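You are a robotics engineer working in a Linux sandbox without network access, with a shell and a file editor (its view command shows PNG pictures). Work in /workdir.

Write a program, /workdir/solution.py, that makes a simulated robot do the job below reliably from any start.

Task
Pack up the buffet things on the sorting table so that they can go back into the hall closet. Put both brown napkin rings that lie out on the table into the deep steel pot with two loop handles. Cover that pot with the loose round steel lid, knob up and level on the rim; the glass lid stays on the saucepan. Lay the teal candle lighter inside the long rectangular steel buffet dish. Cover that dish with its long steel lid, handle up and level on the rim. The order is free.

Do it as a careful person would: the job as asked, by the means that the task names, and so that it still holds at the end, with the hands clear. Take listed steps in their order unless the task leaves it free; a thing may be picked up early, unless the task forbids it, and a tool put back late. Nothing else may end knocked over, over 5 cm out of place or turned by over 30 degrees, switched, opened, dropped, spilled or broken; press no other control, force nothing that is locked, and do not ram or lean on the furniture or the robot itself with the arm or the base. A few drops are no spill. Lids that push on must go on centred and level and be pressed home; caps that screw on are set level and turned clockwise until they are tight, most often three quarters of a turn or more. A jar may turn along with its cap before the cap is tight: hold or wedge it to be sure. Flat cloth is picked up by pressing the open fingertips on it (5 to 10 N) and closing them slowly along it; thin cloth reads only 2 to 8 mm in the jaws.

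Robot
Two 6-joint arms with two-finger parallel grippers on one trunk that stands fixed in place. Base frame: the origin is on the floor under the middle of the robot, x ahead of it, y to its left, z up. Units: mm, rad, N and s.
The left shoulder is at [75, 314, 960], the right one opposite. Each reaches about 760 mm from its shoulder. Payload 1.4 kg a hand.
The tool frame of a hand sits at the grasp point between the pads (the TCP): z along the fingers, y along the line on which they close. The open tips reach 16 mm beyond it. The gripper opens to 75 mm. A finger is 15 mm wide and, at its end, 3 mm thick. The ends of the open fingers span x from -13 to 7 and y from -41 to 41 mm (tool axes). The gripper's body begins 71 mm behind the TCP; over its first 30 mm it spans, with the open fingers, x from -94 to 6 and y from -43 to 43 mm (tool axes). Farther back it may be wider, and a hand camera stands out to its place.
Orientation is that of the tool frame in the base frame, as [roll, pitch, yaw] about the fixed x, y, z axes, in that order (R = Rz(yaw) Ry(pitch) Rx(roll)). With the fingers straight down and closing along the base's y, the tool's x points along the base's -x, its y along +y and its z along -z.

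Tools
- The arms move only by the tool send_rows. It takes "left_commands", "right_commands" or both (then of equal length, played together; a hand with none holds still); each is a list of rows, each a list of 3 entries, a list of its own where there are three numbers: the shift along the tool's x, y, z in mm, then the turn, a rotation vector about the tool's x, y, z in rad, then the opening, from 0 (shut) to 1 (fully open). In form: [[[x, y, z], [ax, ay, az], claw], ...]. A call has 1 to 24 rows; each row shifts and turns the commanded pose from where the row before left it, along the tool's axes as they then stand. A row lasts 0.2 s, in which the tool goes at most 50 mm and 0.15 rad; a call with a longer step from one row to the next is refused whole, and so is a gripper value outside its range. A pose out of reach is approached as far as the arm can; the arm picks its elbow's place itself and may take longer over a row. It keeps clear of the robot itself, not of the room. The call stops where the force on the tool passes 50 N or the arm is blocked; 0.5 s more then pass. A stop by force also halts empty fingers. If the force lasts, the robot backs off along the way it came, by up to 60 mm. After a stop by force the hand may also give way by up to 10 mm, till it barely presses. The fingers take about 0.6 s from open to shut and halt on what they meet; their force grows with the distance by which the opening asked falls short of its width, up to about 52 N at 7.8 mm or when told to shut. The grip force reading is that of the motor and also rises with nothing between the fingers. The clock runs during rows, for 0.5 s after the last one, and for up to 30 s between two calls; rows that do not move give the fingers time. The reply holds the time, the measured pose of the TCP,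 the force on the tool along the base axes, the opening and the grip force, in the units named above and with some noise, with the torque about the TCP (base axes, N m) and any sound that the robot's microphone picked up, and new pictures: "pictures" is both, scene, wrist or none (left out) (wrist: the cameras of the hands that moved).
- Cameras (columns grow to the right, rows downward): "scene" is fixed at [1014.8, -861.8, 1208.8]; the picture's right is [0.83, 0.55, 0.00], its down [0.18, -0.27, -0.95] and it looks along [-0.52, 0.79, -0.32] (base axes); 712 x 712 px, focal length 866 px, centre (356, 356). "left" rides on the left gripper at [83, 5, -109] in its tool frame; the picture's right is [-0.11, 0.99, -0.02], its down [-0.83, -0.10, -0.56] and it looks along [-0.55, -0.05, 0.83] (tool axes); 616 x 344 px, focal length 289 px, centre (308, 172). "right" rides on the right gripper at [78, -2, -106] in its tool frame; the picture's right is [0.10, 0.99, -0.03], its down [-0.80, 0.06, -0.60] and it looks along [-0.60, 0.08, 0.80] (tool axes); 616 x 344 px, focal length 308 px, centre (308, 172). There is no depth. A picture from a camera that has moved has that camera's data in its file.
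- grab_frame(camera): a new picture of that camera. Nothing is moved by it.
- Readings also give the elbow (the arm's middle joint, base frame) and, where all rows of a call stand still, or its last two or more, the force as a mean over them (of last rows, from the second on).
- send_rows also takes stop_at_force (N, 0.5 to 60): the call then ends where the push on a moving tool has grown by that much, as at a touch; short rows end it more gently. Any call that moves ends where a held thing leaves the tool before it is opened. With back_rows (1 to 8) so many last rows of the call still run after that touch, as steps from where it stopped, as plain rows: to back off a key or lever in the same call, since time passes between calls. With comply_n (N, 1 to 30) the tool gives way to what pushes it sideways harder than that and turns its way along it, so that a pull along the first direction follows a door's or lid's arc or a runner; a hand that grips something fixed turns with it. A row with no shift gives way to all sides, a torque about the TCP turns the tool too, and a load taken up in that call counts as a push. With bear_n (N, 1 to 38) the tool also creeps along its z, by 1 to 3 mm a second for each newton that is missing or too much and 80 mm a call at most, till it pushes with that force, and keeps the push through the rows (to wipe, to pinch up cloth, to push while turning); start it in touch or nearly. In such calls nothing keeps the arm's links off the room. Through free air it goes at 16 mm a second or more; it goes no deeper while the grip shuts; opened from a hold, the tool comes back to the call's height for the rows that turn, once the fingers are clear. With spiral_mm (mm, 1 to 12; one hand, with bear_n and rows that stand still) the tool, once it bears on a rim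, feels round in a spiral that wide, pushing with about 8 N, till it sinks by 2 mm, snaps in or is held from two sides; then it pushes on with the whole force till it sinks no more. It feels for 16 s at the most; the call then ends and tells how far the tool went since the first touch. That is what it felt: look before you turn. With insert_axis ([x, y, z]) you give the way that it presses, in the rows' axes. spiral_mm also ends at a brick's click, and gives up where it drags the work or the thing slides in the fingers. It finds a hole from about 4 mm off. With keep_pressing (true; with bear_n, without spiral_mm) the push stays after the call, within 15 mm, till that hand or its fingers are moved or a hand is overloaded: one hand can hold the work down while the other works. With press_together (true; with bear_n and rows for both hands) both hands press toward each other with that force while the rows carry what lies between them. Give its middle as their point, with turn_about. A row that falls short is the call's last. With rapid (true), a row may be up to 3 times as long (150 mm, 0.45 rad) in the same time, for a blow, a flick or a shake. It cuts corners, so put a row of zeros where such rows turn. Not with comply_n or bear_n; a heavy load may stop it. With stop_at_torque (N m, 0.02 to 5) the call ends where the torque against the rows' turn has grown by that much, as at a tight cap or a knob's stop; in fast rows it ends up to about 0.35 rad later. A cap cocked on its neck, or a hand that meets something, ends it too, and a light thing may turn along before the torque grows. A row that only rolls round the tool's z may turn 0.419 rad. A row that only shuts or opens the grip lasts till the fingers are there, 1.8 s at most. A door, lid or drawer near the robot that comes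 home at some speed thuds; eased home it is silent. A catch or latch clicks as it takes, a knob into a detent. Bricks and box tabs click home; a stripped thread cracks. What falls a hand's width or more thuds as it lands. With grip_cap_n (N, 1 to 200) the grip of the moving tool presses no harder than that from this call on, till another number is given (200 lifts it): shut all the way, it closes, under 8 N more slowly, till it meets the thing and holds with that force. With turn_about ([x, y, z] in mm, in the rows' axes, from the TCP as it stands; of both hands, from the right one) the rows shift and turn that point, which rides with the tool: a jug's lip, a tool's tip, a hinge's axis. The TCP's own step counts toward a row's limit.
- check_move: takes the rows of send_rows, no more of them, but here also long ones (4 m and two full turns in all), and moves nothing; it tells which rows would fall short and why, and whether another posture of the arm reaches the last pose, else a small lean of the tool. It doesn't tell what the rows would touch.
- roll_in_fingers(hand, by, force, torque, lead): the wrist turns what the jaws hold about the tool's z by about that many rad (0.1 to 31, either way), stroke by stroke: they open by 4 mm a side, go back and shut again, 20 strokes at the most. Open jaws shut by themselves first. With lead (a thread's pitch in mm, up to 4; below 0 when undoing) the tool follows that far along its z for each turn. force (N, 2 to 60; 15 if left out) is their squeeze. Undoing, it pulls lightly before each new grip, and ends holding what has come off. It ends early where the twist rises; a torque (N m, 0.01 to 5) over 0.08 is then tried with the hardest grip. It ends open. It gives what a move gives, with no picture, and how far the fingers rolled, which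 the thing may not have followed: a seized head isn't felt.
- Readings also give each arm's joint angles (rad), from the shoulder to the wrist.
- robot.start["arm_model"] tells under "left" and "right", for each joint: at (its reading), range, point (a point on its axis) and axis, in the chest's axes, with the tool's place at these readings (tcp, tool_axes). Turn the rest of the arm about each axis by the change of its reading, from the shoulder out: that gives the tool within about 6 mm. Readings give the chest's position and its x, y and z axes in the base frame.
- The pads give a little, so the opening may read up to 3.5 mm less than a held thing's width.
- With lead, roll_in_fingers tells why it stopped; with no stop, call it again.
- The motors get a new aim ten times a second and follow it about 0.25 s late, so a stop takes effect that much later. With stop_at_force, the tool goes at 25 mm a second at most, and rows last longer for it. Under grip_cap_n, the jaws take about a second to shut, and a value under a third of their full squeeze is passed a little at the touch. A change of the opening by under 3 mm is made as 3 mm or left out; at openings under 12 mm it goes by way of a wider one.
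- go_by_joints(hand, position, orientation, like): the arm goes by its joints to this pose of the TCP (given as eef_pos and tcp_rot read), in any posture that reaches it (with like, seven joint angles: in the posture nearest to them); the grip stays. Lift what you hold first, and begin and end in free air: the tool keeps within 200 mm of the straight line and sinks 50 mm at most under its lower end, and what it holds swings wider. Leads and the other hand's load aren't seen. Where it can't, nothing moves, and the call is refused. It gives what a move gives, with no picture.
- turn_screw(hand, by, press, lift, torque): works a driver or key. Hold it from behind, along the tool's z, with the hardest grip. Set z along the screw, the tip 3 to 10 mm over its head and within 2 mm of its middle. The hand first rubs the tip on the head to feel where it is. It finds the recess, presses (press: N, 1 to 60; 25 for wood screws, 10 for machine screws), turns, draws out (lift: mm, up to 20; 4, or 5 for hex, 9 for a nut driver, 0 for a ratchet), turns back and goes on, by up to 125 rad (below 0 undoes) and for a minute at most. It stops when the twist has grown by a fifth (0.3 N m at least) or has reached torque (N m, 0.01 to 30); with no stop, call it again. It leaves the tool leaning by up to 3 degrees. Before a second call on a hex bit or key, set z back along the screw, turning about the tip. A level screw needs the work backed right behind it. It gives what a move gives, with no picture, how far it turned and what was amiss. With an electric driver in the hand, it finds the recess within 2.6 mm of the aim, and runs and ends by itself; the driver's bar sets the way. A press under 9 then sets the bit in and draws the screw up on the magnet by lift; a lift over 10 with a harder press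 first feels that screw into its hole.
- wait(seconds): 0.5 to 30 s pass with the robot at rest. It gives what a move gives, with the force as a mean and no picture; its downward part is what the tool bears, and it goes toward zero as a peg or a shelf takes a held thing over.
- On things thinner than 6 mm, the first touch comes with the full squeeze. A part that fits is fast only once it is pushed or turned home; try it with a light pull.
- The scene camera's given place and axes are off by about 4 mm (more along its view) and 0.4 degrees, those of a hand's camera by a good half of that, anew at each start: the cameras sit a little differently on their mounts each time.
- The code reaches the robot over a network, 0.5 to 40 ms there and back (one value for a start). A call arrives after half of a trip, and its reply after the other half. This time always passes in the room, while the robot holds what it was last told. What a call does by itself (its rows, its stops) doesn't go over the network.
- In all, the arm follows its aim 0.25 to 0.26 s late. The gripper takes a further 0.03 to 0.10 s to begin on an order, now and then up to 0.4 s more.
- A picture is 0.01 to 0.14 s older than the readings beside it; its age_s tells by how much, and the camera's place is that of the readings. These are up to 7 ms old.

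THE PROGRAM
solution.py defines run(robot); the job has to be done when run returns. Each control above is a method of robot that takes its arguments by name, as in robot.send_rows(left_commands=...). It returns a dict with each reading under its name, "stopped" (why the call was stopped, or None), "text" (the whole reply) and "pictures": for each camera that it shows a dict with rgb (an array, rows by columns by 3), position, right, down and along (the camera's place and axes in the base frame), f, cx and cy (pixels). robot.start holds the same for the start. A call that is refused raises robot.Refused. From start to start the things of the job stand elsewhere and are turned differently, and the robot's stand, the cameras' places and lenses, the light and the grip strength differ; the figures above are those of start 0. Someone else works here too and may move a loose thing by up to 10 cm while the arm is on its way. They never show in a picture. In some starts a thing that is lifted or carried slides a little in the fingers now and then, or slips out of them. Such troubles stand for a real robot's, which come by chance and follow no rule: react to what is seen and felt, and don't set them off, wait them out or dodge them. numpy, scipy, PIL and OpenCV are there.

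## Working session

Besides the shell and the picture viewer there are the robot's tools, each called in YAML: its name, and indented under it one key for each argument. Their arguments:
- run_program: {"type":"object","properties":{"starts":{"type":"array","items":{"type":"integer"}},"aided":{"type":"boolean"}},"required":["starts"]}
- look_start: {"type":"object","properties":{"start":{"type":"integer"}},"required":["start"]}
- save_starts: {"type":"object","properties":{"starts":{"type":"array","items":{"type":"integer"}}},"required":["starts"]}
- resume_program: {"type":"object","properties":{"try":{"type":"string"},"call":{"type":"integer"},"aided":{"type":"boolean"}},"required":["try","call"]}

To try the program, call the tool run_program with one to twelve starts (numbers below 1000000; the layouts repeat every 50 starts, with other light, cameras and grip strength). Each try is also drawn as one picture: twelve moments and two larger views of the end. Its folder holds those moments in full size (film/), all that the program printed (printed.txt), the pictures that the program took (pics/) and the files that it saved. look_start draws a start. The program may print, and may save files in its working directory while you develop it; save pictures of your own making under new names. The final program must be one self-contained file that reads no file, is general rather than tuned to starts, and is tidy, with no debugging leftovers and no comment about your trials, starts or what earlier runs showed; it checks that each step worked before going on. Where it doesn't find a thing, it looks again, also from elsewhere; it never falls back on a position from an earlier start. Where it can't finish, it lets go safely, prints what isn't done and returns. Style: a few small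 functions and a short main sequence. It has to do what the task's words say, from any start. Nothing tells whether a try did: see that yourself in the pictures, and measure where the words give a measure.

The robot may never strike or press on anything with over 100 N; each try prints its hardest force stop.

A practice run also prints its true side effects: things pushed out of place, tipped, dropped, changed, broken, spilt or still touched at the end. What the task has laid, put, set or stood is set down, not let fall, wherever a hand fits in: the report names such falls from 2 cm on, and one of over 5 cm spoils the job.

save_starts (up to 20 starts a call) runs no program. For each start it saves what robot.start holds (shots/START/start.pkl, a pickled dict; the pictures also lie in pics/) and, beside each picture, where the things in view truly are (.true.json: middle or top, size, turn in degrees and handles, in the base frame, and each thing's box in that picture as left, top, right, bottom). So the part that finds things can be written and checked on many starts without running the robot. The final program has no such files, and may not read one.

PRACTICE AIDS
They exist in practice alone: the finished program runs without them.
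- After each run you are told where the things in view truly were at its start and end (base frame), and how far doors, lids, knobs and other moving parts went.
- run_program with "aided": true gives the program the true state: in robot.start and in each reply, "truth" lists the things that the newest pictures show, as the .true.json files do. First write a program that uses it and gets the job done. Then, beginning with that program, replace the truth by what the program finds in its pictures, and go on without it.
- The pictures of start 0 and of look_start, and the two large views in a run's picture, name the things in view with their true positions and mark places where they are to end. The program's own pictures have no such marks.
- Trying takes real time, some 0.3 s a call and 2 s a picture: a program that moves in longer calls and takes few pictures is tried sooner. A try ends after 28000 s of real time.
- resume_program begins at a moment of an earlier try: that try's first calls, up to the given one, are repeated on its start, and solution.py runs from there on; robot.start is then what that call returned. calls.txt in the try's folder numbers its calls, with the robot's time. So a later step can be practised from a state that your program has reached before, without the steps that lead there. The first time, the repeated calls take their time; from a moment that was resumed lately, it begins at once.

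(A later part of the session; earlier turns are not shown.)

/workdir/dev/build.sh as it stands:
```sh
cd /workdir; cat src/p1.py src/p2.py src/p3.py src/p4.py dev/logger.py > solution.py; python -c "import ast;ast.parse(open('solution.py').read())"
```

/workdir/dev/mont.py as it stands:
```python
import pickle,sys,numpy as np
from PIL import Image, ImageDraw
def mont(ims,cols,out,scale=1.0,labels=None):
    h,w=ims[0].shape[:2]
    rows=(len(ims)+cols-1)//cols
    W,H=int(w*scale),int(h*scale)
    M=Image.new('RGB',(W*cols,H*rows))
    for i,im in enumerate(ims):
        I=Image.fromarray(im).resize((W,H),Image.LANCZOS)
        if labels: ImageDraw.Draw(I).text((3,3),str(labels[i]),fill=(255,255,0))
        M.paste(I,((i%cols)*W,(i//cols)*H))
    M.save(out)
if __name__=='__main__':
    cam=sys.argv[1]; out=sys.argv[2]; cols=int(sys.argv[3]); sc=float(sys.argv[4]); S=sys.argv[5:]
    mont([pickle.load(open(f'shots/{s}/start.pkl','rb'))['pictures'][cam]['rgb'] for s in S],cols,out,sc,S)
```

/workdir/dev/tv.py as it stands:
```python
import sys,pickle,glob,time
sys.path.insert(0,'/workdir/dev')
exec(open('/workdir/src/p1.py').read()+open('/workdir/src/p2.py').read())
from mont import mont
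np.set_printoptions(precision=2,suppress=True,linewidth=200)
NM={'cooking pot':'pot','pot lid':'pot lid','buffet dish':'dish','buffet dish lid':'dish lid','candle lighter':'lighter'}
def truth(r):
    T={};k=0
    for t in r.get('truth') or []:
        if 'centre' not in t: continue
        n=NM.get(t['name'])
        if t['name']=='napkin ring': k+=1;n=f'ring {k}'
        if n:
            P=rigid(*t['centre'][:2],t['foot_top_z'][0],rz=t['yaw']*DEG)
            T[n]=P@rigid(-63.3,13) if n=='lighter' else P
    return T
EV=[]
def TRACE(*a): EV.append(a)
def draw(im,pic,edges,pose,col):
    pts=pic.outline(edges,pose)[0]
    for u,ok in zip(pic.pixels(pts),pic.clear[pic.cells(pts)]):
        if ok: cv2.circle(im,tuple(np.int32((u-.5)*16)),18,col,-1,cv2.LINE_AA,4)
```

```bash
cd /workdir && cat src/p4.py dev/logger.py
```

```text
# ---------------------------------------------------------------- the job

OTHER = {"left": "right", "right": "left"}
JOB = ("ring 1", "ring 2", "lighter", "dish lid", "pot lid")
ATTEMPTS = 7
HANDLED = np.array([2, 2, 2, 2 * DEG, 2 * DEG, 2 * DEG])


def nearest_hand(world, *names):
    return "left" if sum(world.pose(name)[1, 3] for name in names) > 0 else "right"


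def view(worker, name, points):
    """Brings the nearer hand's camera over points on a thing, and returns that hand."""
    hand = nearest_hand(worker.world, name)
    worker.travel(OTHER[hand], REST)
    worker.travel(hand, worker.planner.viewpoint(worker.open_views[hand], placed(worker.world.pose(name), points)))
    return hand


def confirm(worker, name):
    """Has a close look at a thing; it counts as lost unless it shows."""
    world, points = worker.world, SHAPES[name].edges[::7, :3]
    for _ in range(3):
        hand = view(worker, name, np.vstack([points, points * [-1, -1, 1]]))
        try:
            if name in worker.look([hand], name):
                worker.look(["scene"], name)
                worker.planner.note_free(placed(world.pose(name), SHAPES[name].foot))
                return
        except Moved:
            continue
        except Mishap:
            break
    world.lost.add(name)


def guesses(hand, count=50000):
    """Random poses on the table within a hand's reach."""
    out, angle = np.sqrt(RNG.uniform(290 ** 2, 740 ** 2, count)), RNG.uniform(-0.8, 0.8, count)
    return rigid(*ROOT[hand][:2], rz=angle) @ rigid(out, rz=RNG.uniform(-np.pi, np.pi, count))


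def survey(worker):
    """Sweeps the table with all cameras for the lost things, and confirms the best finds."""
    world = worker.world
    shots = [(worker.picture("scene"), hand) for hand in SIDE]
    for name in {CONTAINER.get(name) for name in world.lost} & set(world.known()):
        hand = view(worker, name, SHAPES[name].face * [0.6, 0.6, 0.2])
        shots.append((worker.picture(hand), hand))
        worker.travel(hand, REST)
    for hand, side in SIDE.items():
        for swing in np.array([-0.35, -0.05, 0.25, 0.55]) + RNG.uniform(-0.1, 0.1):
            worker.travel(hand, REST + [side * swing, 0, 0, RNG.uniform(-0.15, 0.05), 0, 0])
            shots.append((worker.picture(hand), hand))
        worker.travel(hand, REST)
    finds = [find for picture, hand in shots for name in sorted(world.lost)
             for find in world.discover(picture, name, guesses(hand), LYING, 5) if find.score > SURE]
    tried = {name: [] for name in world.lost}
    for find in sorted(finds, key=lambda find: -find.score):
        if find.name in world.lost and len(tried[find.name]) < 4:
            room, place = world.accept(find), world.pose(find.name)[:3, 3]
            if room and all(norm(place - other) > 25 for other in tried[find.name]):
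                TRACE("find", find.name, find.picture.camera, round(find.score, 2), place)  #DEV
                tried[find.name].append(place)
                confirm(worker, find.name)
            else:
                world.lost.add(find.name)


def locate(worker, name):
    if name not in worker.world.lost:
        confirm(worker, name)
    if name in worker.world.lost:
        survey(worker)
    if name in worker.world.lost:
        raise Mishap(f"the {name} can't be found")


def is_in_place(world, name, tilt):
    """Whether a thing lies inside its container, or a lid centred on the rim within this tilt."""
    container = SHAPES[CONTAINER[name]]
    pose, rim = inv(world.pose(CONTAINER[name])) @ world.pose(name), container.edges[0, 2]
    TRACE("placed", name, np.round(pose[:3, 3], 1), "tilt %.1f yaw %.1f" % (np.arccos(min(1, pose[2, 2])) / DEG, heading(pose) / DEG))  #DEV
    if "lid" not in name:
        points = placed(pose, SHAPES[name].edges[:, :3])
        return points[:, 2].max() < rim - 10 and container.distance(points, filled=True).max() < 0
    askew = name == "dish lid" and abs(pose[1, 0]) > 2 * DEG
    return norm(pose[:2, 3]) < 4.5 and abs(pose[2, 3] - rim) < 6 and pose[2, 2] > np.cos(tilt) and not askew


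def pick(worker, hand, name):
    """Comes down on a thing, with a look at each stage, grips it and lifts it."""
    world, (grip, _) = worker.world, worker.planner.transfer(hand, name)

    def above(height):
        return rigid(z=height) @ world.pose(name) @ grip

    x, y, _ = world.pose(CONTAINER[name])[:3, 3] - ROOT[OTHER[hand]]
    worker.travel(OTHER[hand], WATCHING + [np.arctan2(y, x), 0, 0, 0, 0, 0])
    worker.claw[hand] = HANDLING[name].width + SLACK
    worker.travel(hand, inverse(hand, above(30))[0], short_by=60)
    worker.look([hand, OTHER[hand], "scene"], name)
    worker.travel(hand, inverse(hand, above(30))[0], stride=18)
    worker.look([hand, "scene"], name)
    worker.reach(hand, above(22), within=3)
    worker.reach(hand, above(0), within=2.5)
    worker.look([hand, "scene"], name)
    worker.taken_from = world.pose(name)
    world.put(name, hand, world.pose(name), HANDLED * (1 if "lid" in name else 3))
    worker.set_claw(hand, 0)
    worker.rise(hand, 35)
    worker.look([hand, OTHER[hand], "scene"], CONTAINER[name], name)


def centre_pot_lid(worker, hand, above):
    """Dips one side of the lid's skirt into the pot, slides it up to the wall and levels the lid."""
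    rim = rigid(*worker.world.pose("pot")[:3, 3], rz=worker.world.posture(hand)[0]) @ rigid(0, 80, 122)

    def tipped(aside, height, tilt):
        return rim @ rigid(0, aside, height, rx=-tilt * DEG) @ inv(rim) @ above(-4)

    worker.reach(hand, tipped(-4, 12, 6), within=3)
    worker.reach(hand, tipped(-4, -2, 6))
    worker.reach(hand, tipped(3, -3, 6), stride=3)
    worker.reach(hand, tipped(4, -3, 0), stride=5)


def let_go(worker, hand, name, carrier, pose):
    worker.world.put(name, carrier, pose, HANDLED * (1 if "lid" in name else [5, 5, 1, 1, 1, 4]))
    worker.set_claw(hand, worker.world.opening[hand] + (SLACK if "lid" in name else 14))


def put_down(worker, hand, name):
    """Carries the held thing over its container, looks at both and sets it down."""
    world, container, cameras = worker.world, CONTAINER[name], [hand, OTHER[hand], "scene"]

    def above(height):
        return rigid(z=height) @ world.pose(container) @ seat @ inv(world.pose(name)) @ world.pose(hand)

    _, seat = worker.planner.transfer(hand, name)
    depth = SHAPES[container].edges[0, 2] - seat[2, 3]
    worker.travel(hand, inverse(hand, above(22))[0], stride=25, short_by=max(depth, 30))
    worker.look(cameras, container, name)
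    _, seat = worker.planner.transfer(hand, name)
    worker.travel(hand, inverse(hand, above(22))[0], stride=12)
    if "lid" in name:
        worker.look(cameras, container, name)
    if name == "pot lid":
        centre_pot_lid(worker, hand, above)
    else:
        worker.reach(hand, above(12), within=2.5 if "lid" in name else 6)
        worker.reach(hand, above(-2))
    let_go(worker, hand, name, container, world.pose(container) @ rigid(*seat[:3, 3].clip(None, [99, 99, 3 if depth > 9 else 999]), rz=heading(seat)))


def withdraw(worker, hand):
    """Sets a held thing back where it was taken from, and takes the hand clear."""
    world = worker.world
    for name in world.known(hand):
        tool = worker.taken_from @ inv(world.pose(name)) @ world.pose(hand)
        worker.travel(hand, inverse(hand, rigid(z=25) @ tool)[0], stride=20)
        worker.reach(hand, rigid(z=-2) @ tool, within=4)
        let_go(worker, hand, name, "table", worker.taken_from)
    if world.pose(hand)[2, 3] < world.pose("table")[2, 3] + 190:
        worker.rise(hand, 35)
    worker.travel(hand, REST)
    worker.set_claw(hand, OPEN)


def clear_hands(worker):
    for hand in SIDE:
        for _ in range(3):
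            try:
                if worker.claw[hand] < OPEN:
                    withdraw(worker, hand)
                worker.travel(hand, REST)
                break
            except (Mishap, worker.robot.Refused) as trouble:
                print(f"Drawing back: {trouble}")


def put_away(worker, name):
    """Gets a thing into or onto its container and checks it there; tells whether that worked."""
    world, container, placings = worker.world, CONTAINER[name], 0
    for _ in range(ATTEMPTS):
        try:
            if name not in world.known(*SIDE):
                if name not in world.known(container):
                    locate(worker, container)
                locate(worker, name)
                if is_in_place(world, name, tilt=(1.5 if placings < 3 else 4) * DEG):
                    world.put(name, container, world.pose(name), HANDLED)
                    return True
                pick(worker, nearest_hand(world, name, container), name)
            put_down(worker, world.things[name][0], name)
            placings += 1
        except Moved as news:
            print(f"{name}: {news}")
            if name in world.known(*SIDE):
                continue
        except (Mishap, worker.robot.Refused) as trouble:
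            print(f"{name}: {trouble}")
        clear_hands(worker)
    return False


def run(robot):
    worker = Worker(robot)
    for hand in SIDE:
        worker.follow(hand, [inverse(hand, rigid(-30, 0, 120) @ worker.world.pose(hand))[0], REST], 36)
    for _ in range(3):
        if worker.world.lost:
            survey(worker)
    undone = [name for name in JOB if not put_away(worker, name)]
    clear_hands(worker)
    print("Not done: " + ", ".join(undone) if undone else "All packed.")

# ---- development logger
import pickle, time, traceback
np.set_printoptions(precision=2, suppress=True, linewidth=200)
LOG, EVENTS, DATA, LAST = [], [], [], {}
NM = {'cooking pot': 'pot', 'pot lid': 'pot lid', 'buffet dish': 'dish', 'buffet dish lid': 'dish lid', 'candle lighter': 'lighter', 'napkin ring': 'ring'}
def true_poses(r):
    T = {}
    for t in r.get('truth') or []:
        n = NM.get(t['name'])
        if n and 'centre' in t:
            P = rigid(*t['centre'][:2], t['centre'][2] - t['size'][2] / 2, rz=t['yaw'] * DEG)
            T.setdefault(n, []).append((P @ rigid(-63.3, 13) if n == 'lighter' else P, t['tilt']))
    return T
def true_error(world, name):
    c = LAST.get('T', {}).get(name[:4] if name[:4] == 'ring' else name)
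    if not c or name not in world.things: return ''
    P = world.pose(name); T, tilt = min(c, key=lambda t: norm(t[0][:3, 3] - P[:3, 3]))
    return ' true-est %s yaw %.1f tilt %s/%.1f' % (np.round(T[:3, 3] - P[:3, 3], 1), ((heading(T) - heading(P)) / DEG + 90) % 180 - 90, tilt, np.arccos(min(P[2, 2], 1)) / DEG)
def true_off(world, name):
    c = LAST.get('T', {}).get(name[:4] if name[:4] == 'ring' else name)
    return min(norm(t[0][:2, 3] - world.pose(name)[:2, 3]) + (t[1] % 180 > 45) * (t[1] < 135) * 20 for t in c) if c else -1
def say(*a):
    LAST.setdefault('f', open('trace.txt', 'w') if 'f' not in LAST else None)
    print('[%d %.0fs]' % (len(LOG) - 1, LAST.get('time', 0)), *a, file=LAST['f'], flush=True)
def TRACE(kind, *a):
    if kind == 'observe':
        world, pic, name, edges, expected, pose, lk, su, learn = a
        if world is not LAST.setdefault('world', world if learn else None):
            if learn: LAST['world'] = world
            else: return
        pts = pic.outline(edges, pose)[0]
        EVENTS.append((len(LOG) - 1, pic.camera, name, pic.pixels(pts)[pic.clear[pic.cells(pts)] > 0], lk, su))
        DATA.append(dict(call=len(LOG) - 1, name=name, edges=edges, expected=expected, pose=pose, doubt=world.predict(pic, name)[2], clear=cv2.imencode('.png', pic.clear)[1], off=true_off(world, name), carrier=world.things[name][0], camera=world.camera(pic)))
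        say('   see' if learn else '   chk', pic.camera, name, 'like %.2f surprise %.1f' % (lk, su), 'step', np.round(between(expected, pose) * [1, 1, 1, 57, 57, 57], 1))
    elif kind == 'sent':
        w, hand, r, last = a
        say('sent', hand, r[hand + '_eef_pos'], 'lag', np.round(forward(hand, w.aim[hand])[:3, 3] - r[hand + '_eef_pos'], 1) if last else '', np.round((w.aim[hand] - w.world.joints[hand]) / DEG, 1) if last else '',
            'F', r[hand + '_contact_force'], 'open', r[hand + '_opening'], r['stopped'] or '')
    elif kind == 'look':
        w, verdicts = a
        for n, v in verdicts.items(): say('LOOK', n, v, true_error(w.world, n))
    elif kind == 'discover':
        say('discover', a[1].camera, *a[2:])
    else:
        say(kind, *a)
_print = print
def print(*a, **k):
    if 'file' in k: return _print(*a, **k)
    _print('[%d]' % (len(LOG) - 1), *a); say('PRINT', *a)
class Recorder:
    def __init__(self, robot):
        self.robot, self.start, self.Refused = robot, robot.start, robot.Refused
        self.keep('start', {}, robot.start)
    def keep(self, name, kw, r):
        c = dict(r); c['pictures'] = {k: {f: x for f, x in v.items() if f != 'rgb'} for k, v in (r.get('pictures') or {}).items()}
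        LOG.append((name, kw, c)); LAST['time'] = r.get('time', LAST.get('time'))
        for n, v in true_poses(r).items():
            T = LAST.setdefault('T', {})
            if n == 'ring' and len(v) == 1 and len(T.get(n, [])) == 2:
                v = v + [max(T[n], key=lambda t: norm(t[0][:3, 3] - v[0][0][:3, 3]))]
            T[n] = v
        return r
    def __getattr__(self, name):
        return lambda **kw: self.keep(name, kw, getattr(self.robot, name)(**kw))
job = run
def run(robot):
    try: job(Recorder(robot))
    except Exception: print(traceback.format_exc()[-600:])
    finally: pickle.dump((LOG, EVENTS), open('log.pkl', 'wb')); pickle.dump(DATA, open('data.pkl', 'wb')); print('cpu %.0f' % time.process_time())
```

```bash
cd /workdir && sh dev/build.sh && cat dev/v.py dev/z.py dev/tr.py
```

```text
import sys,pickle,glob,cv2,numpy as np
sys.path.insert(0,'/workdir/dev')
from mont import mont
from PIL import Image
def files(run,LOG):
    M={}
    for cam in('left','right','scene'):
        F=sorted(glob.glob(f'{run}/pics/*_{cam}.png'),key=lambda f:int(f.split('/')[-1].split('_')[0]))
        K=[k for k,l in enumerate(LOG) if cam in l[2]['pictures']]
        assert len(F)==len(K),(cam,len(F),len(K))
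        for k,f in zip(K,F): M.setdefault(k,[]).append(f)
    return M
def frames(run,calls):
    run=glob.glob(f'/workdir/runs/{run}')[0]
    LOG,EV=pickle.load(open(run+'/log.pkl','rb'));out=[];M=files(run,LOG)
    for c in calls:
        for f in M.get(c,[]):
            cam=f.split('_')[-1][:-4];im=np.array(Image.open(f).convert('RGB'));lab=f'{run[-3:]} {c} {cam}';P=[]
            for k,ca,n,px,lk,su in EV:
                if k==c and ca==cam:
                    lab+=f' {n} {lk:.2f}';P+=list(px)
                    for u in px: cv2.circle(im,tuple(np.int32((u-.5)*16)),12,(0,255,0) if lk>.42 else (255,0,0),-1,cv2.LINE_AA,4)
            if cam=='scene':
                m=np.mean(P,0) if P else [356,400];x=int(np.clip(m[0]-308,0,96));y=int(np.clip(m[1]-190,0,368));im=im[y:y+344,x:x+616]
            out.append((np.ascontiguousarray(im),lab))
    return out
if __name__=='__main__':
    F=[]
    for a in sys.argv[1:]:
        if 'start' in a: run=a
        else: F+=frames(run,range(int(a.split('-')[0]),int(a.split('-')[-1])+1))
    mont([f[0] for f in F],3,'/workdir/dev/m1.png',.8,[f[1] for f in F])
import sys; sys.path.insert(0,'/workdir/dev')
from tv import *
from v import files
from PIL import Image
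name=sys.argv[1];R=float(sys.argv[2]);ims=[];lab=[]
for a in sys.argv[3:]:
    if 'start' in a: run='/workdir/runs/'+a;LOG,_=pickle.load(open(run+'/log.pkl','rb'));M=files(run,LOG);continue
    k=int(a);r=LOG[k][2];cam=list(r['pictures'])[0];c=r['pictures'][cam]
    t=[t for j in range(k+1) for t in LOG[j][2].get('truth') or [] if t['name']==name and 'centre' in t][-1]
    p=np.array([c['right'],c['down'],c['along']])@(np.array(t['centre'])-c['position']);u=p[:2]/p[2]*c['f']+[c['cx'],c['cy']];h=R*c['f']/p[2]
    ims.append(np.array(Image.open(M[k][0]).convert('RGB').crop((u[0]-h,u[1]-h*.5,u[0]+h,u[1]+h*.7)).resize((500,300),Image.BICUBIC)));lab.append(f'{run[-2:]} {k} {cam} {t["centre"]} {t["tilt"]}')
mont(ims,3,'/workdir/dev/m1.png',1,lab)
import sys,pickle,glob,numpy as np
NM={'cooking pot':'pot','pot lid':'plid','buffet dish':'dish','buffet dish lid':'dlid','candle lighter':'lighter','napkin ring':'ring'}
for run in sorted(glob.glob('/workdir/runs/'+sys.argv[1])):
    LOG,EV=pickle.load(open(run+'/log.pkl','rb'));last={};out={}
    for k,(n,kw,r) in enumerate(LOG):
        for t in r.get('truth') or []:
            m=NM.get(t['name'])
            if m and 'centre' in t and (len(sys.argv)<3 or m in sys.argv[2:]):
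                v=np.r_[t['centre'],t['yaw'],t['tilt']];L=last.setdefault(m,[])
                if all(abs(v-w).max()>(1.5 if m=='ring' else .5) for w in (L if m=='ring' else L[-1:])): L.append(v);out.setdefault(m,[]).append('%d:%d,%d,%d/%d/%d'%(k,*v))
    print(run.split('/')[-1])
    for m in out: print(' ',m,*out[m])
```

run_program:
  starts: [52,53,54]
  aided: true

```text
start 52: the program ran to its end; ended at 459 s after 277 calls; force stops 0; side effects: none; picture: runs/008_start52/film.png
truly, at the start (base frame, mm): napkin ring middle [521.0, 232.0, 818.0], turned 51.0 degrees; napkin ring middle [592.0, 255.0, 818.0], turned 91.0 degrees; pot lid middle [592.0, 421.0, 830.0], turned 94.0 degrees; cooking pot middle [531.0, 108.0, 865.0], turned -2.0 degrees; candle lighter middle [532.0, -227.0, 814.0], turned 162.0 degrees; buffet dish lid middle [509.0, -457.0, 842.0], turned 74.0 degrees; buffet dish middle [524.0, -90.0, 836.0], turned -5.0 degrees; lighter safety catch middle [559.0, -250.0, 826.0], slid to 0.0 (shut 0.0, open 8.0); lighter trigger middle [569.0, -231.0, 814.0], slid to -0.0 (shut 0.0, open 8.0); battery middle [737.0, 271.0, 815.0], turned -95.0 degrees; battery middle [734.0, 243.0, 815.0], turned -95.0 degrees; battery middle [732.0, 216.0, 815.0], turned -95.0 degrees; small tray middle [733.0, 228.0, 810.0], turned -95.0 degrees; battery middle [730.0, 189.0, 815.0], turned -95.0 degrees; medicine bottle middle [754.0, -377.0, 872.0], turned -151.0 degrees; lid middle [754.0, -377.0, 933.0], turned -151.0 degrees
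truly, at the end (base frame, mm): pot lid middle [531.0, 107.0, 952.0], turned 49.0 degrees; cooking pot middle [531.0, 108.0, 865.0], turned -2.0 degrees; buffet dish lid middle [523.0, -90.0, 907.0], turned 175.0 degrees; buffet dish middle [524.0, -90.0, 836.0], turned -5.0 degrees
truly, parts that move: lighter safety catch slides from 0 (shut) to 8 (open) mm: 0 at the start, 0 to 0 on the way, 0 at the end; lighter trigger slides from 0 (shut) to 8 (open) mm: -0 at the start, -0 to -0 on the way, -0 at the end; battery tester button slides from 0 (shut) to 8 (open) mm: -0 at the start, -0 to -0 on the way, -0 at the end; flashlight switch slides from 0 (shut) to 12 (open) mm: 0 at the start, 0 to 0 on the way, 0 at the end; meter pointer turns from 0 (shut) to 70 (open) degrees: 0 at the start, 0 to 0 on the way, 0 at the end; kitchen scale tare button slides from 0 (shut) to 2 (open) mm: -0 at the start, -0 to -0 on the way, -0 at the end; hundred watt bulb carton lid turns from 0 (shut) to 160 (open) degrees: 0.8 at the start, 0.8 to 0.8 on the way, 0.8 at the end
[65] ring 1: the ring 1 has moved
[277] All packed.
[277] cpu 97

start 53: the program ran to its end; ended at 842 s after 517 calls; force stops 0; side effects: none; picture: runs/008_start53/film.png
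truly, at the start (base frame, mm): napkin ring middle [495.0, 283.0, 816.0], turned 56.0 degrees; napkin ring middle [589.0, 295.0, 816.0], turned 117.0 degrees; pot lid middle [501.0, 456.0, 828.0], turned 44.0 degrees; cooking pot middle [561.0, 140.0, 863.0], turned 10.0 degrees; candle lighter middle [573.0, -201.0, 812.0], turned 0.0 degrees; buffet dish lid middle [572.0, -420.0, 841.0], turned 100.0 degrees; buffet dish middle [572.0, -47.0, 835.0], turned 2.0 degrees; sticky label middle [551.0, -670.0, 805.0], turned -88.0 degrees; kitchen scale tare button middle [738.0, -571.0, 821.0], slid to -0.0 (shut 0.0, open 2.0); label board middle [552.0, -717.0, 804.0], turned -88.0 degrees
truly, at the end (base frame, mm): pot lid middle [563.0, 142.0, 950.0], turned 86.0 degrees; cooking pot middle [563.0, 142.0, 863.0], turned 9.0 degrees; buffet dish lid middle [571.0, -45.0, 906.0], turned -178.0 degrees; buffet dish middle [572.0, -47.0, 835.0], turned 2.0 degrees
truly, parts that move: kitchen scale tare button slides from 0 (shut) to 2 (open) mm: -0 at the start, -0 to -0 on the way, -0 at the end; lighter safety catch slides from 0 (shut) to 8 (open) mm: 0 at the start, 0 to 0 on the way, 0 at the end; lighter trigger slides from 0 (shut) to 8 (open) mm: -0 at the start, -0 to -0 on the way, -0 at the end; battery tester button slides from 0 (shut) to 8 (open) mm: -0 at the start, -0 to -0 on the way, -0 at the end; flashlight switch slides from 0 (shut) to 12 (open) mm: 0 at the start, 0 to 0 on the way, 0 at the end; meter pointer turns from 0 (shut) to 70 (open) degrees: 0 at the start, 0 to 0 on the way, 0 at the end
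[68] ring 1: the ring 1 has moved
[85] ring 1: the ring 1 has moved
[150] ring 1: the ring 1 can't be found
[176] ring 1: the ring 1 can't be found
[203] ring 1: the ring 1 can't be found
[246] ring 2: the ring 2 is not where it was
[266] ring 2: the ring 2 has moved
[285] ring 2: the ring 2 has moved
[304] ring 2: the ring 2 has moved
[517] All packed.
[517] cpu 162

start 54: the program ran to its end; ended at 564 s after 411 calls; force stops 0; side effects: buffet lid on the floor; buffet lid was dropped, not set down; picture: runs/008_start54/film.png
truly, at the start (base frame, mm): napkin ring middle [479.0, 270.0, 824.0], turned -108.0 degrees; napkin ring middle [640.0, 305.0, 824.0], turned 24.0 degrees; pot lid middle [497.0, 427.0, 835.0], turned -16.0 degrees; cooking pot middle [555.0, 134.0, 870.0], turned 19.0 degrees; candle lighter middle [608.0, -219.0, 819.0], turned -14.0 degrees; buffet dish lid middle [668.0, -362.0, 847.0], turned 5.0 degrees; buffet dish middle [614.0, -49.0, 841.0], turned 6.0 degrees; lighter trigger middle [570.0, -218.0, 819.0], slid to -0.0 (shut 0.0, open 8.0); medicine bottle middle [604.0, 590.0, 877.0], turned -28.0 degrees; lid middle [604.0, 590.0, 938.0], turned -28.0 degrees; battery middle [752.0, 346.0, 820.0], turned -84.0 degrees; battery middle [755.0, 319.0, 820.0], turned -84.0 degrees; battery middle [758.0, 292.0, 820.0], turned -84.0 degrees; small tray middle [756.0, 304.0, 815.0], turned -84.0 degrees; battery middle [761.0, 262.0, 820.0], turned -84.0 degrees; meter pointer middle [749.0, 188.0, 824.0], turned to 0.0 degrees (shut 0.0, open 70.0)
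truly, at the end (base frame, mm): pot lid middle [497.0, 427.0, 835.0], turned -16.0 degrees; cooking pot middle [555.0, 134.0, 870.0], turned 19.0 degrees; candle lighter middle [612.0, -73.0, 823.0], turned 6.0 degrees; buffet dish middle [613.0, -46.0, 841.0], turned 5.0 degrees; lid middle [604.0, 590.0, 938.0], turned -28.0 degrees
truly, parts that move: lighter trigger slides from 0 (shut) to 8 (open) mm: -0 at the start, -0 to -0 on the way, -0 at the end; meter pointer turns from 0 (shut) to 70 (open) degrees: 0 at the start, 0 to 0 on the way, 0 at the end; lighter safety catch slides from 0 (shut) to 8 (open) mm: 0 at the start, 0 to 0 on the way, 0 at the end; battery tester button slides from 0 (shut) to 8 (open) mm: -0 at the start, -0 to -0 on the way, -0 at the end; kitchen scale tare button slides from 0 (shut) to 2 (open) mm: -0 at the start, -0 to -0 on the way, -0 at the end; flashlight switch slides from 0 (shut) to 12 (open) mm: 0 at the start, 0 to 0 on the way, 0 at the end; table lamp switch slides from 0 (shut) to 14 (open) mm: 0 at the start, 0 to 0 on the way, 0 at the end; spray bottle trigger turns from 0 (shut) to 20 (open) degrees: -0 at the start, -0 to -0 on the way, -0 at the end
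ps farther than a row can; nothing moved
[366] dish lid: row 4 steps farther than a row can; nothing moved
[366] Drawing back: row 5 steps farther than a row can; nothing moved
[366] Drawing back: row 5 steps farther than a row can; nothing moved
[366] Drawing back: row 5 steps farther than a row can; nothing moved
[366] pot lid: row 5 steps farther than a row can; nothing moved
[366] Drawing back: row 5 steps farther than a row can; nothing moved
[366] Drawing back: row 5 steps farther than a row can; nothing moved
[366] Drawing back: row 5 steps farther than a row can; nothing moved
[366] pot lid: row 5 steps farther than a row can; nothing moved
[366] Drawing back: row 2 steps farther than a row can; nothing moved
[366] Drawing back: row 4 steps farther than a row can; nothing moved
[366] Drawing back: row 3 steps farther than a row can; nothing moved
[366] pot lid: row 2 steps farther than a row can; nothing moved
[366] Drawing back: row 6 steps farther than a row can; nothing moved
[366] Drawing back: row 5 steps farther than a row can; nothing moved
[366] Drawing back: row 3 steps farther than a row can; nothing moved
[366] pot lid: row 3 steps farther than a row can; nothing moved
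[366] Drawing back: row 7 steps farther than a row can; nothing moved
[366] Drawing back: row 2 steps farther than a row can; nothing moved
[366] Drawing back: row 5 steps farther than a row can; nothing moved
[366] pot lid: row 3 steps farther than a row can; nothing moved
[366] Drawing back: row 3 steps farther than a row can; nothing moved
[366] Drawing back: row 4 steps farther than a row can; nothing moved
[366] Drawing back: row 4 steps farther than a row can; nothing moved
[366] pot lid: row 2 steps farther than a row can; nothing moved
[366] Drawing back: row 5 steps farther than a row can; nothing moved
[366] Drawing back: row 2 steps farther than a row can; nothing moved
[366] Drawing back: row 3 steps farther than a row can; nothing moved
[366] pot lid: row 5 steps farther than a row can; nothing moved
[366] Drawing back: row 3 steps farther than a row can; nothing moved
[366] Drawing back: row 2 steps farther than a row can; nothing moved
[366] Drawing back: row 5 steps farther than a row can; nothing moved
[366] Drawing back: row 3 steps farther than a row can; nothing moved
[366] Drawing back: row 5 steps farther than a row can; nothing moved
[366] Drawing back: row 3 steps farther than a row can; nothing moved
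[366] Not done: dish lid, pot lid
[366] cpu 127
```

```bash
cd /workdir && grep -v "  chk" runs/008_start54/trace.txt | grep -v "Drawing" | awk '{print substr($0,1,210)}' | sed -n '1,400p' | grep -n -E "PRINT|find|placed|transfer|LOOK" | head -120
```

```text
35:[22 27s] find pot lid left 0.86 [516.67 437.01 800.  ]
40:[24 55s] LOOK pot lid True  true-est [ 2.7 -5.   5.1] yaw -89.3 tilt 0/0.0
42:[25 55s] LOOK pot lid True  true-est [5.7 3.9 2.4] yaw -89.3 tilt 0/0.0
43:[25 55s] find lighter right 0.79 [ 562.06 -185.66  806.58]
51:[28 65s] LOOK lighter True  true-est [-16.9   1.4   2.4] yaw -0.4 tilt 0/0.0
53:[29 65s] LOOK lighter False  true-est [-16.9   1.4   2.4] yaw -0.4 tilt 0/0.0
54:[29 65s] find ring 2 scene 0.79 [635.42 302.54 806.57]
62:[32 73s] LOOK ring 2 True  true-est [1.4 5.7 2.1] yaw -81.7 tilt 0/0.0
64:[33 73s] LOOK ring 2 True  true-est [4.8 3.2 2.1] yaw -81.7 tilt 0/0.0
65:[33 73s] find dish right 0.74 [629.71 -33.76 807.37]
73:[36 80s] LOOK dish True  true-est [-12.3  -7.4   1.6] yaw -1.8 tilt 0/0.0
75:[37 80s] LOOK dish True  true-est [-2.9 -0.7 -0.2] yaw -1.1 tilt 0/0.0
76:[37 80s] find ring 1 left 0.73 [477.43 263.75 808.57]
84:[40 88s] LOOK ring 1 True  true-est [1.2 3.4 0.9] yaw -26.0 tilt 0/0.0
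86:[41 88s] LOOK ring 1 True  true-est [-0.5  2.8  1.1] yaw -26.0 tilt 0/0.0
87:[41 88s] find dish lid right 0.71 [ 657.91 -367.95  808.45]
95:[44 96s] LOOK dish lid True  true-est [14.3 12.  -0.3] yaw 0.1 tilt 0/0.0
97:[45 96s] LOOK dish lid True  true-est [ 5.  -2.8 -2.4] yaw -0.8 tilt 0/0.0
98:[45 96s] find pot scene 0.7 [553.04 133.45 811.11]
106:[48 107s] LOOK pot True  true-est [ 1.3  5.1 -2. ] yaw 1.2 tilt 0/0.0
108:[49 107s] LOOK pot True  true-est [ 2.6  0.8 -2.4] yaw 0.9 tilt 0/0.0
114:[52 116s] LOOK pot True  true-est [ 3.1  0.6 -2.1] yaw 0.9 tilt 0/0.0
116:[53 116s] LOOK pot True  true-est [ 3.2  0.5 -2.3] yaw 1.0 tilt 0/0.0
121:[55 120s] LOOK ring 1 True  true-est [ 3.6  0.5 -2. ] yaw -26.0 tilt 0/0.0
123:[56 120s] LOOK ring 1 True  true-est [ 3.6  0.4 -1.9] yaw -26.0 tilt 0/0.0
124:[56 120s] placed ring 1 [-30.4 152.9   0.1] tilt 0.0 yaw 79.9
125:[56 120s] transfer ring 1 7.1
135:[61 128s] LOOK ring 1 True  true-est [ 4.7  0.8 -1.9] yaw -26.0 tilt 0/0.0
140:[64 132s] LOOK ring 1 True  true-est [ 4.5  1.  -1.3] yaw -26.0 tilt 0/0.0
145:[68 136s] LOOK ring 1 False  true-est [ 4.5  1.  -1.3] yaw -26.0 tilt 0/0.0
151:[73 140s] LOOK pot True  true-est [ 3.6  1.7 -0.6] yaw 0.9 tilt 0/0.1
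152:[73 140s] LOOK ring 1 False  true-est [6.2 3.3 2.6] yaw -25.1 tilt 8/0.7
153:[73 140s] transfer ring 1 4.1
161:[77 145s] LOOK pot True  true-est [ 3.7  1.7 -0.1] yaw 0.9 tilt 0/0.1
162:[77 145s] LOOK ring 1 True  true-est [ 0.6  1.3 -1.8] yaw -24.8 tilt 15/16.8
163:[77 145s] transfer ring 1 3.9
186:[88 172s] LOOK ring 1 True  true-est [5.5 1.2 1. ] yaw -26.9 tilt 0/1.0
187:[89 172s] LOOK ring 1 False  true-est [5.5 1.2 1. ] yaw -26.9 tilt 0/1.0
188:[89 172s] placed ring 1 [  9.3 -43.4   3.4] tilt 1.0 yaw 139.8
193:[91 176s] LOOK pot True  true-est [ 3.7  1.6 -0. ] yaw 0.9 tilt 0/0.1
195:[92 176s] LOOK pot True  true-est [ 3.7  1.6 -0.1] yaw 0.9 tilt 0/0.1
201:[94 178s] LOOK ring 2 True  true-est [3.9 0.5 0.2] yaw -81.7 tilt 0/0.0
203:[95 178s] LOOK ring 2 True  true-est [4.  0.5 0.1] yaw -81.7 tilt 0/0.0
204:[95 178s] placed ring 2 [134.1 137.2   0. ] tilt 0.1 yaw 87.6
205:[95 178s] transfer ring 2 6.8
214:[100 186s] LOOK ring 2 True  true-est [3.9 0.4 0.2] yaw -81.7 tilt 0/0.0
219:[103 190s] LOOK ring 2 False  true-est [-51.1 -37.6   0.2] yaw -81.7 tilt 0/0.0
220:[103 190s] PRINT ring 2: the ring 2 is not where it was
241:[112 213s] LOOK pot True  true-est [3.8 1.6 0.1] yaw 0.8 tilt 0/0.1
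243:[113 213s] LOOK pot True  true-est [3.8 1.6 0. ] yaw 0.8 tilt 0/0.1
249:[116 221s] LOOK ring 2 True  true-est [3.  2.5 0.3] yaw 69.1 tilt 0/0.0
251:[117 221s] LOOK ring 2 True  true-est [3.6 2.1 0.3] yaw 69.1 tilt 0/0.0
252:[117 221s] placed ring 2 [ 70.1 116.3   0.1] tilt 0.1 yaw -63.3
253:[117 221s] transfer ring 2 5.9
262:[122 228s] LOOK ring 2 True  true-est [3.8 1.9 0.3] yaw 69.1 tilt 0/0.0
268:[125 232s] LOOK ring 2 True  true-est [3.9 1.8 0.3] yaw 69.1 tilt 0/0.0
275:[129 236s] LOOK ring 2 True  true-est [ 3.9  1.8 -0.2] yaw 69.1 tilt 0/0.0
282:[134 239s] LOOK pot True  true-est [ 3.6  1.4 -0.3] yaw 0.7 tilt 0/0.1
283:[134 239s] LOOK ring 2 True  true-est [ 5.7  3.  -2.6] yaw 73.0 tilt 6/5.9
284:[134 239s] transfer ring 2 2.6
293:[139 248s] LOOK pot True  true-est [ 3.6  1.5 -0.2] yaw 0.7 tilt 0/0.1
294:[139 248s] LOOK ring 2 True  true-est [ 2.6 -3.3 -2.6] yaw 71.7 tilt 16/17.0
295:[139 248s] transfer ring 2 2.7
317:[149 273s] LOOK ring 2 True  true-est [7.1 1.  0.8] yaw -83.7 tilt 0/0.4
318:[150 273s] LOOK ring 2 False  true-est [7.1 1.  0.8] yaw -83.7 tilt 0/0.4
319:[150 273s] placed ring 2 [ 9.3 30.   3.5] tilt 0.3 yaw -154.6
327:[153 279s] LOOK dish True  true-est [ 6.  -1.  -2.2] yaw -0.6 tilt 0/0.0
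329:[154 279s] LOOK dish True  true-est [ 6.  -0.8 -2.2] yaw -0.5 tilt 0/0.0
334:[156 285s] LOOK lighter True  true-est [-3.1  6.1 -1.3] yaw -0.8 tilt 0/0.0
335:[157 285s] LOOK lighter False  true-est [-3.1  6.1 -1.3] yaw -0.8 tilt 0/0.0
336:[157 285s] placed lighter [ 71.8 141.8  -0.4] tilt 0.0 yaw 160.3
337:[157 285s] transfer lighter 14.8
344:[162 292s] LOOK lighter False  true-est [-3.1  6.1 -1.3] yaw -0.8 tilt 0/0.0
349:[165 297s] LOOK lighter True  true-est [-3.5  2.5 -1. ] yaw -1.0 tilt 0/0.0
363:[173 306s] LOOK lighter True  true-est [-2.5  2.3 -1.2] yaw -0.8 tilt 0/0.0
375:[179 311s] LOOK dish True  true-est [ 5.1 -0.9 -1.6] yaw -0.6 tilt 0/0.0
376:[179 311s] LOOK lighter True  true-est [ 6.9 -2.6 -3.1] yaw -0.6 tilt 0/1.6
377:[179 311s] transfer lighter 3.3
386:[183 316s] LOOK dish True  true-est [ 4.8 -1.3 -2. ] yaw -0.6 tilt 0/0.0
387:[183 316s] LOOK lighter True  true-est [ 5.7 -1.6 10.8] yaw -0.4 tilt 10/9.9
388:[183 316s] transfer lighter 8.2
```

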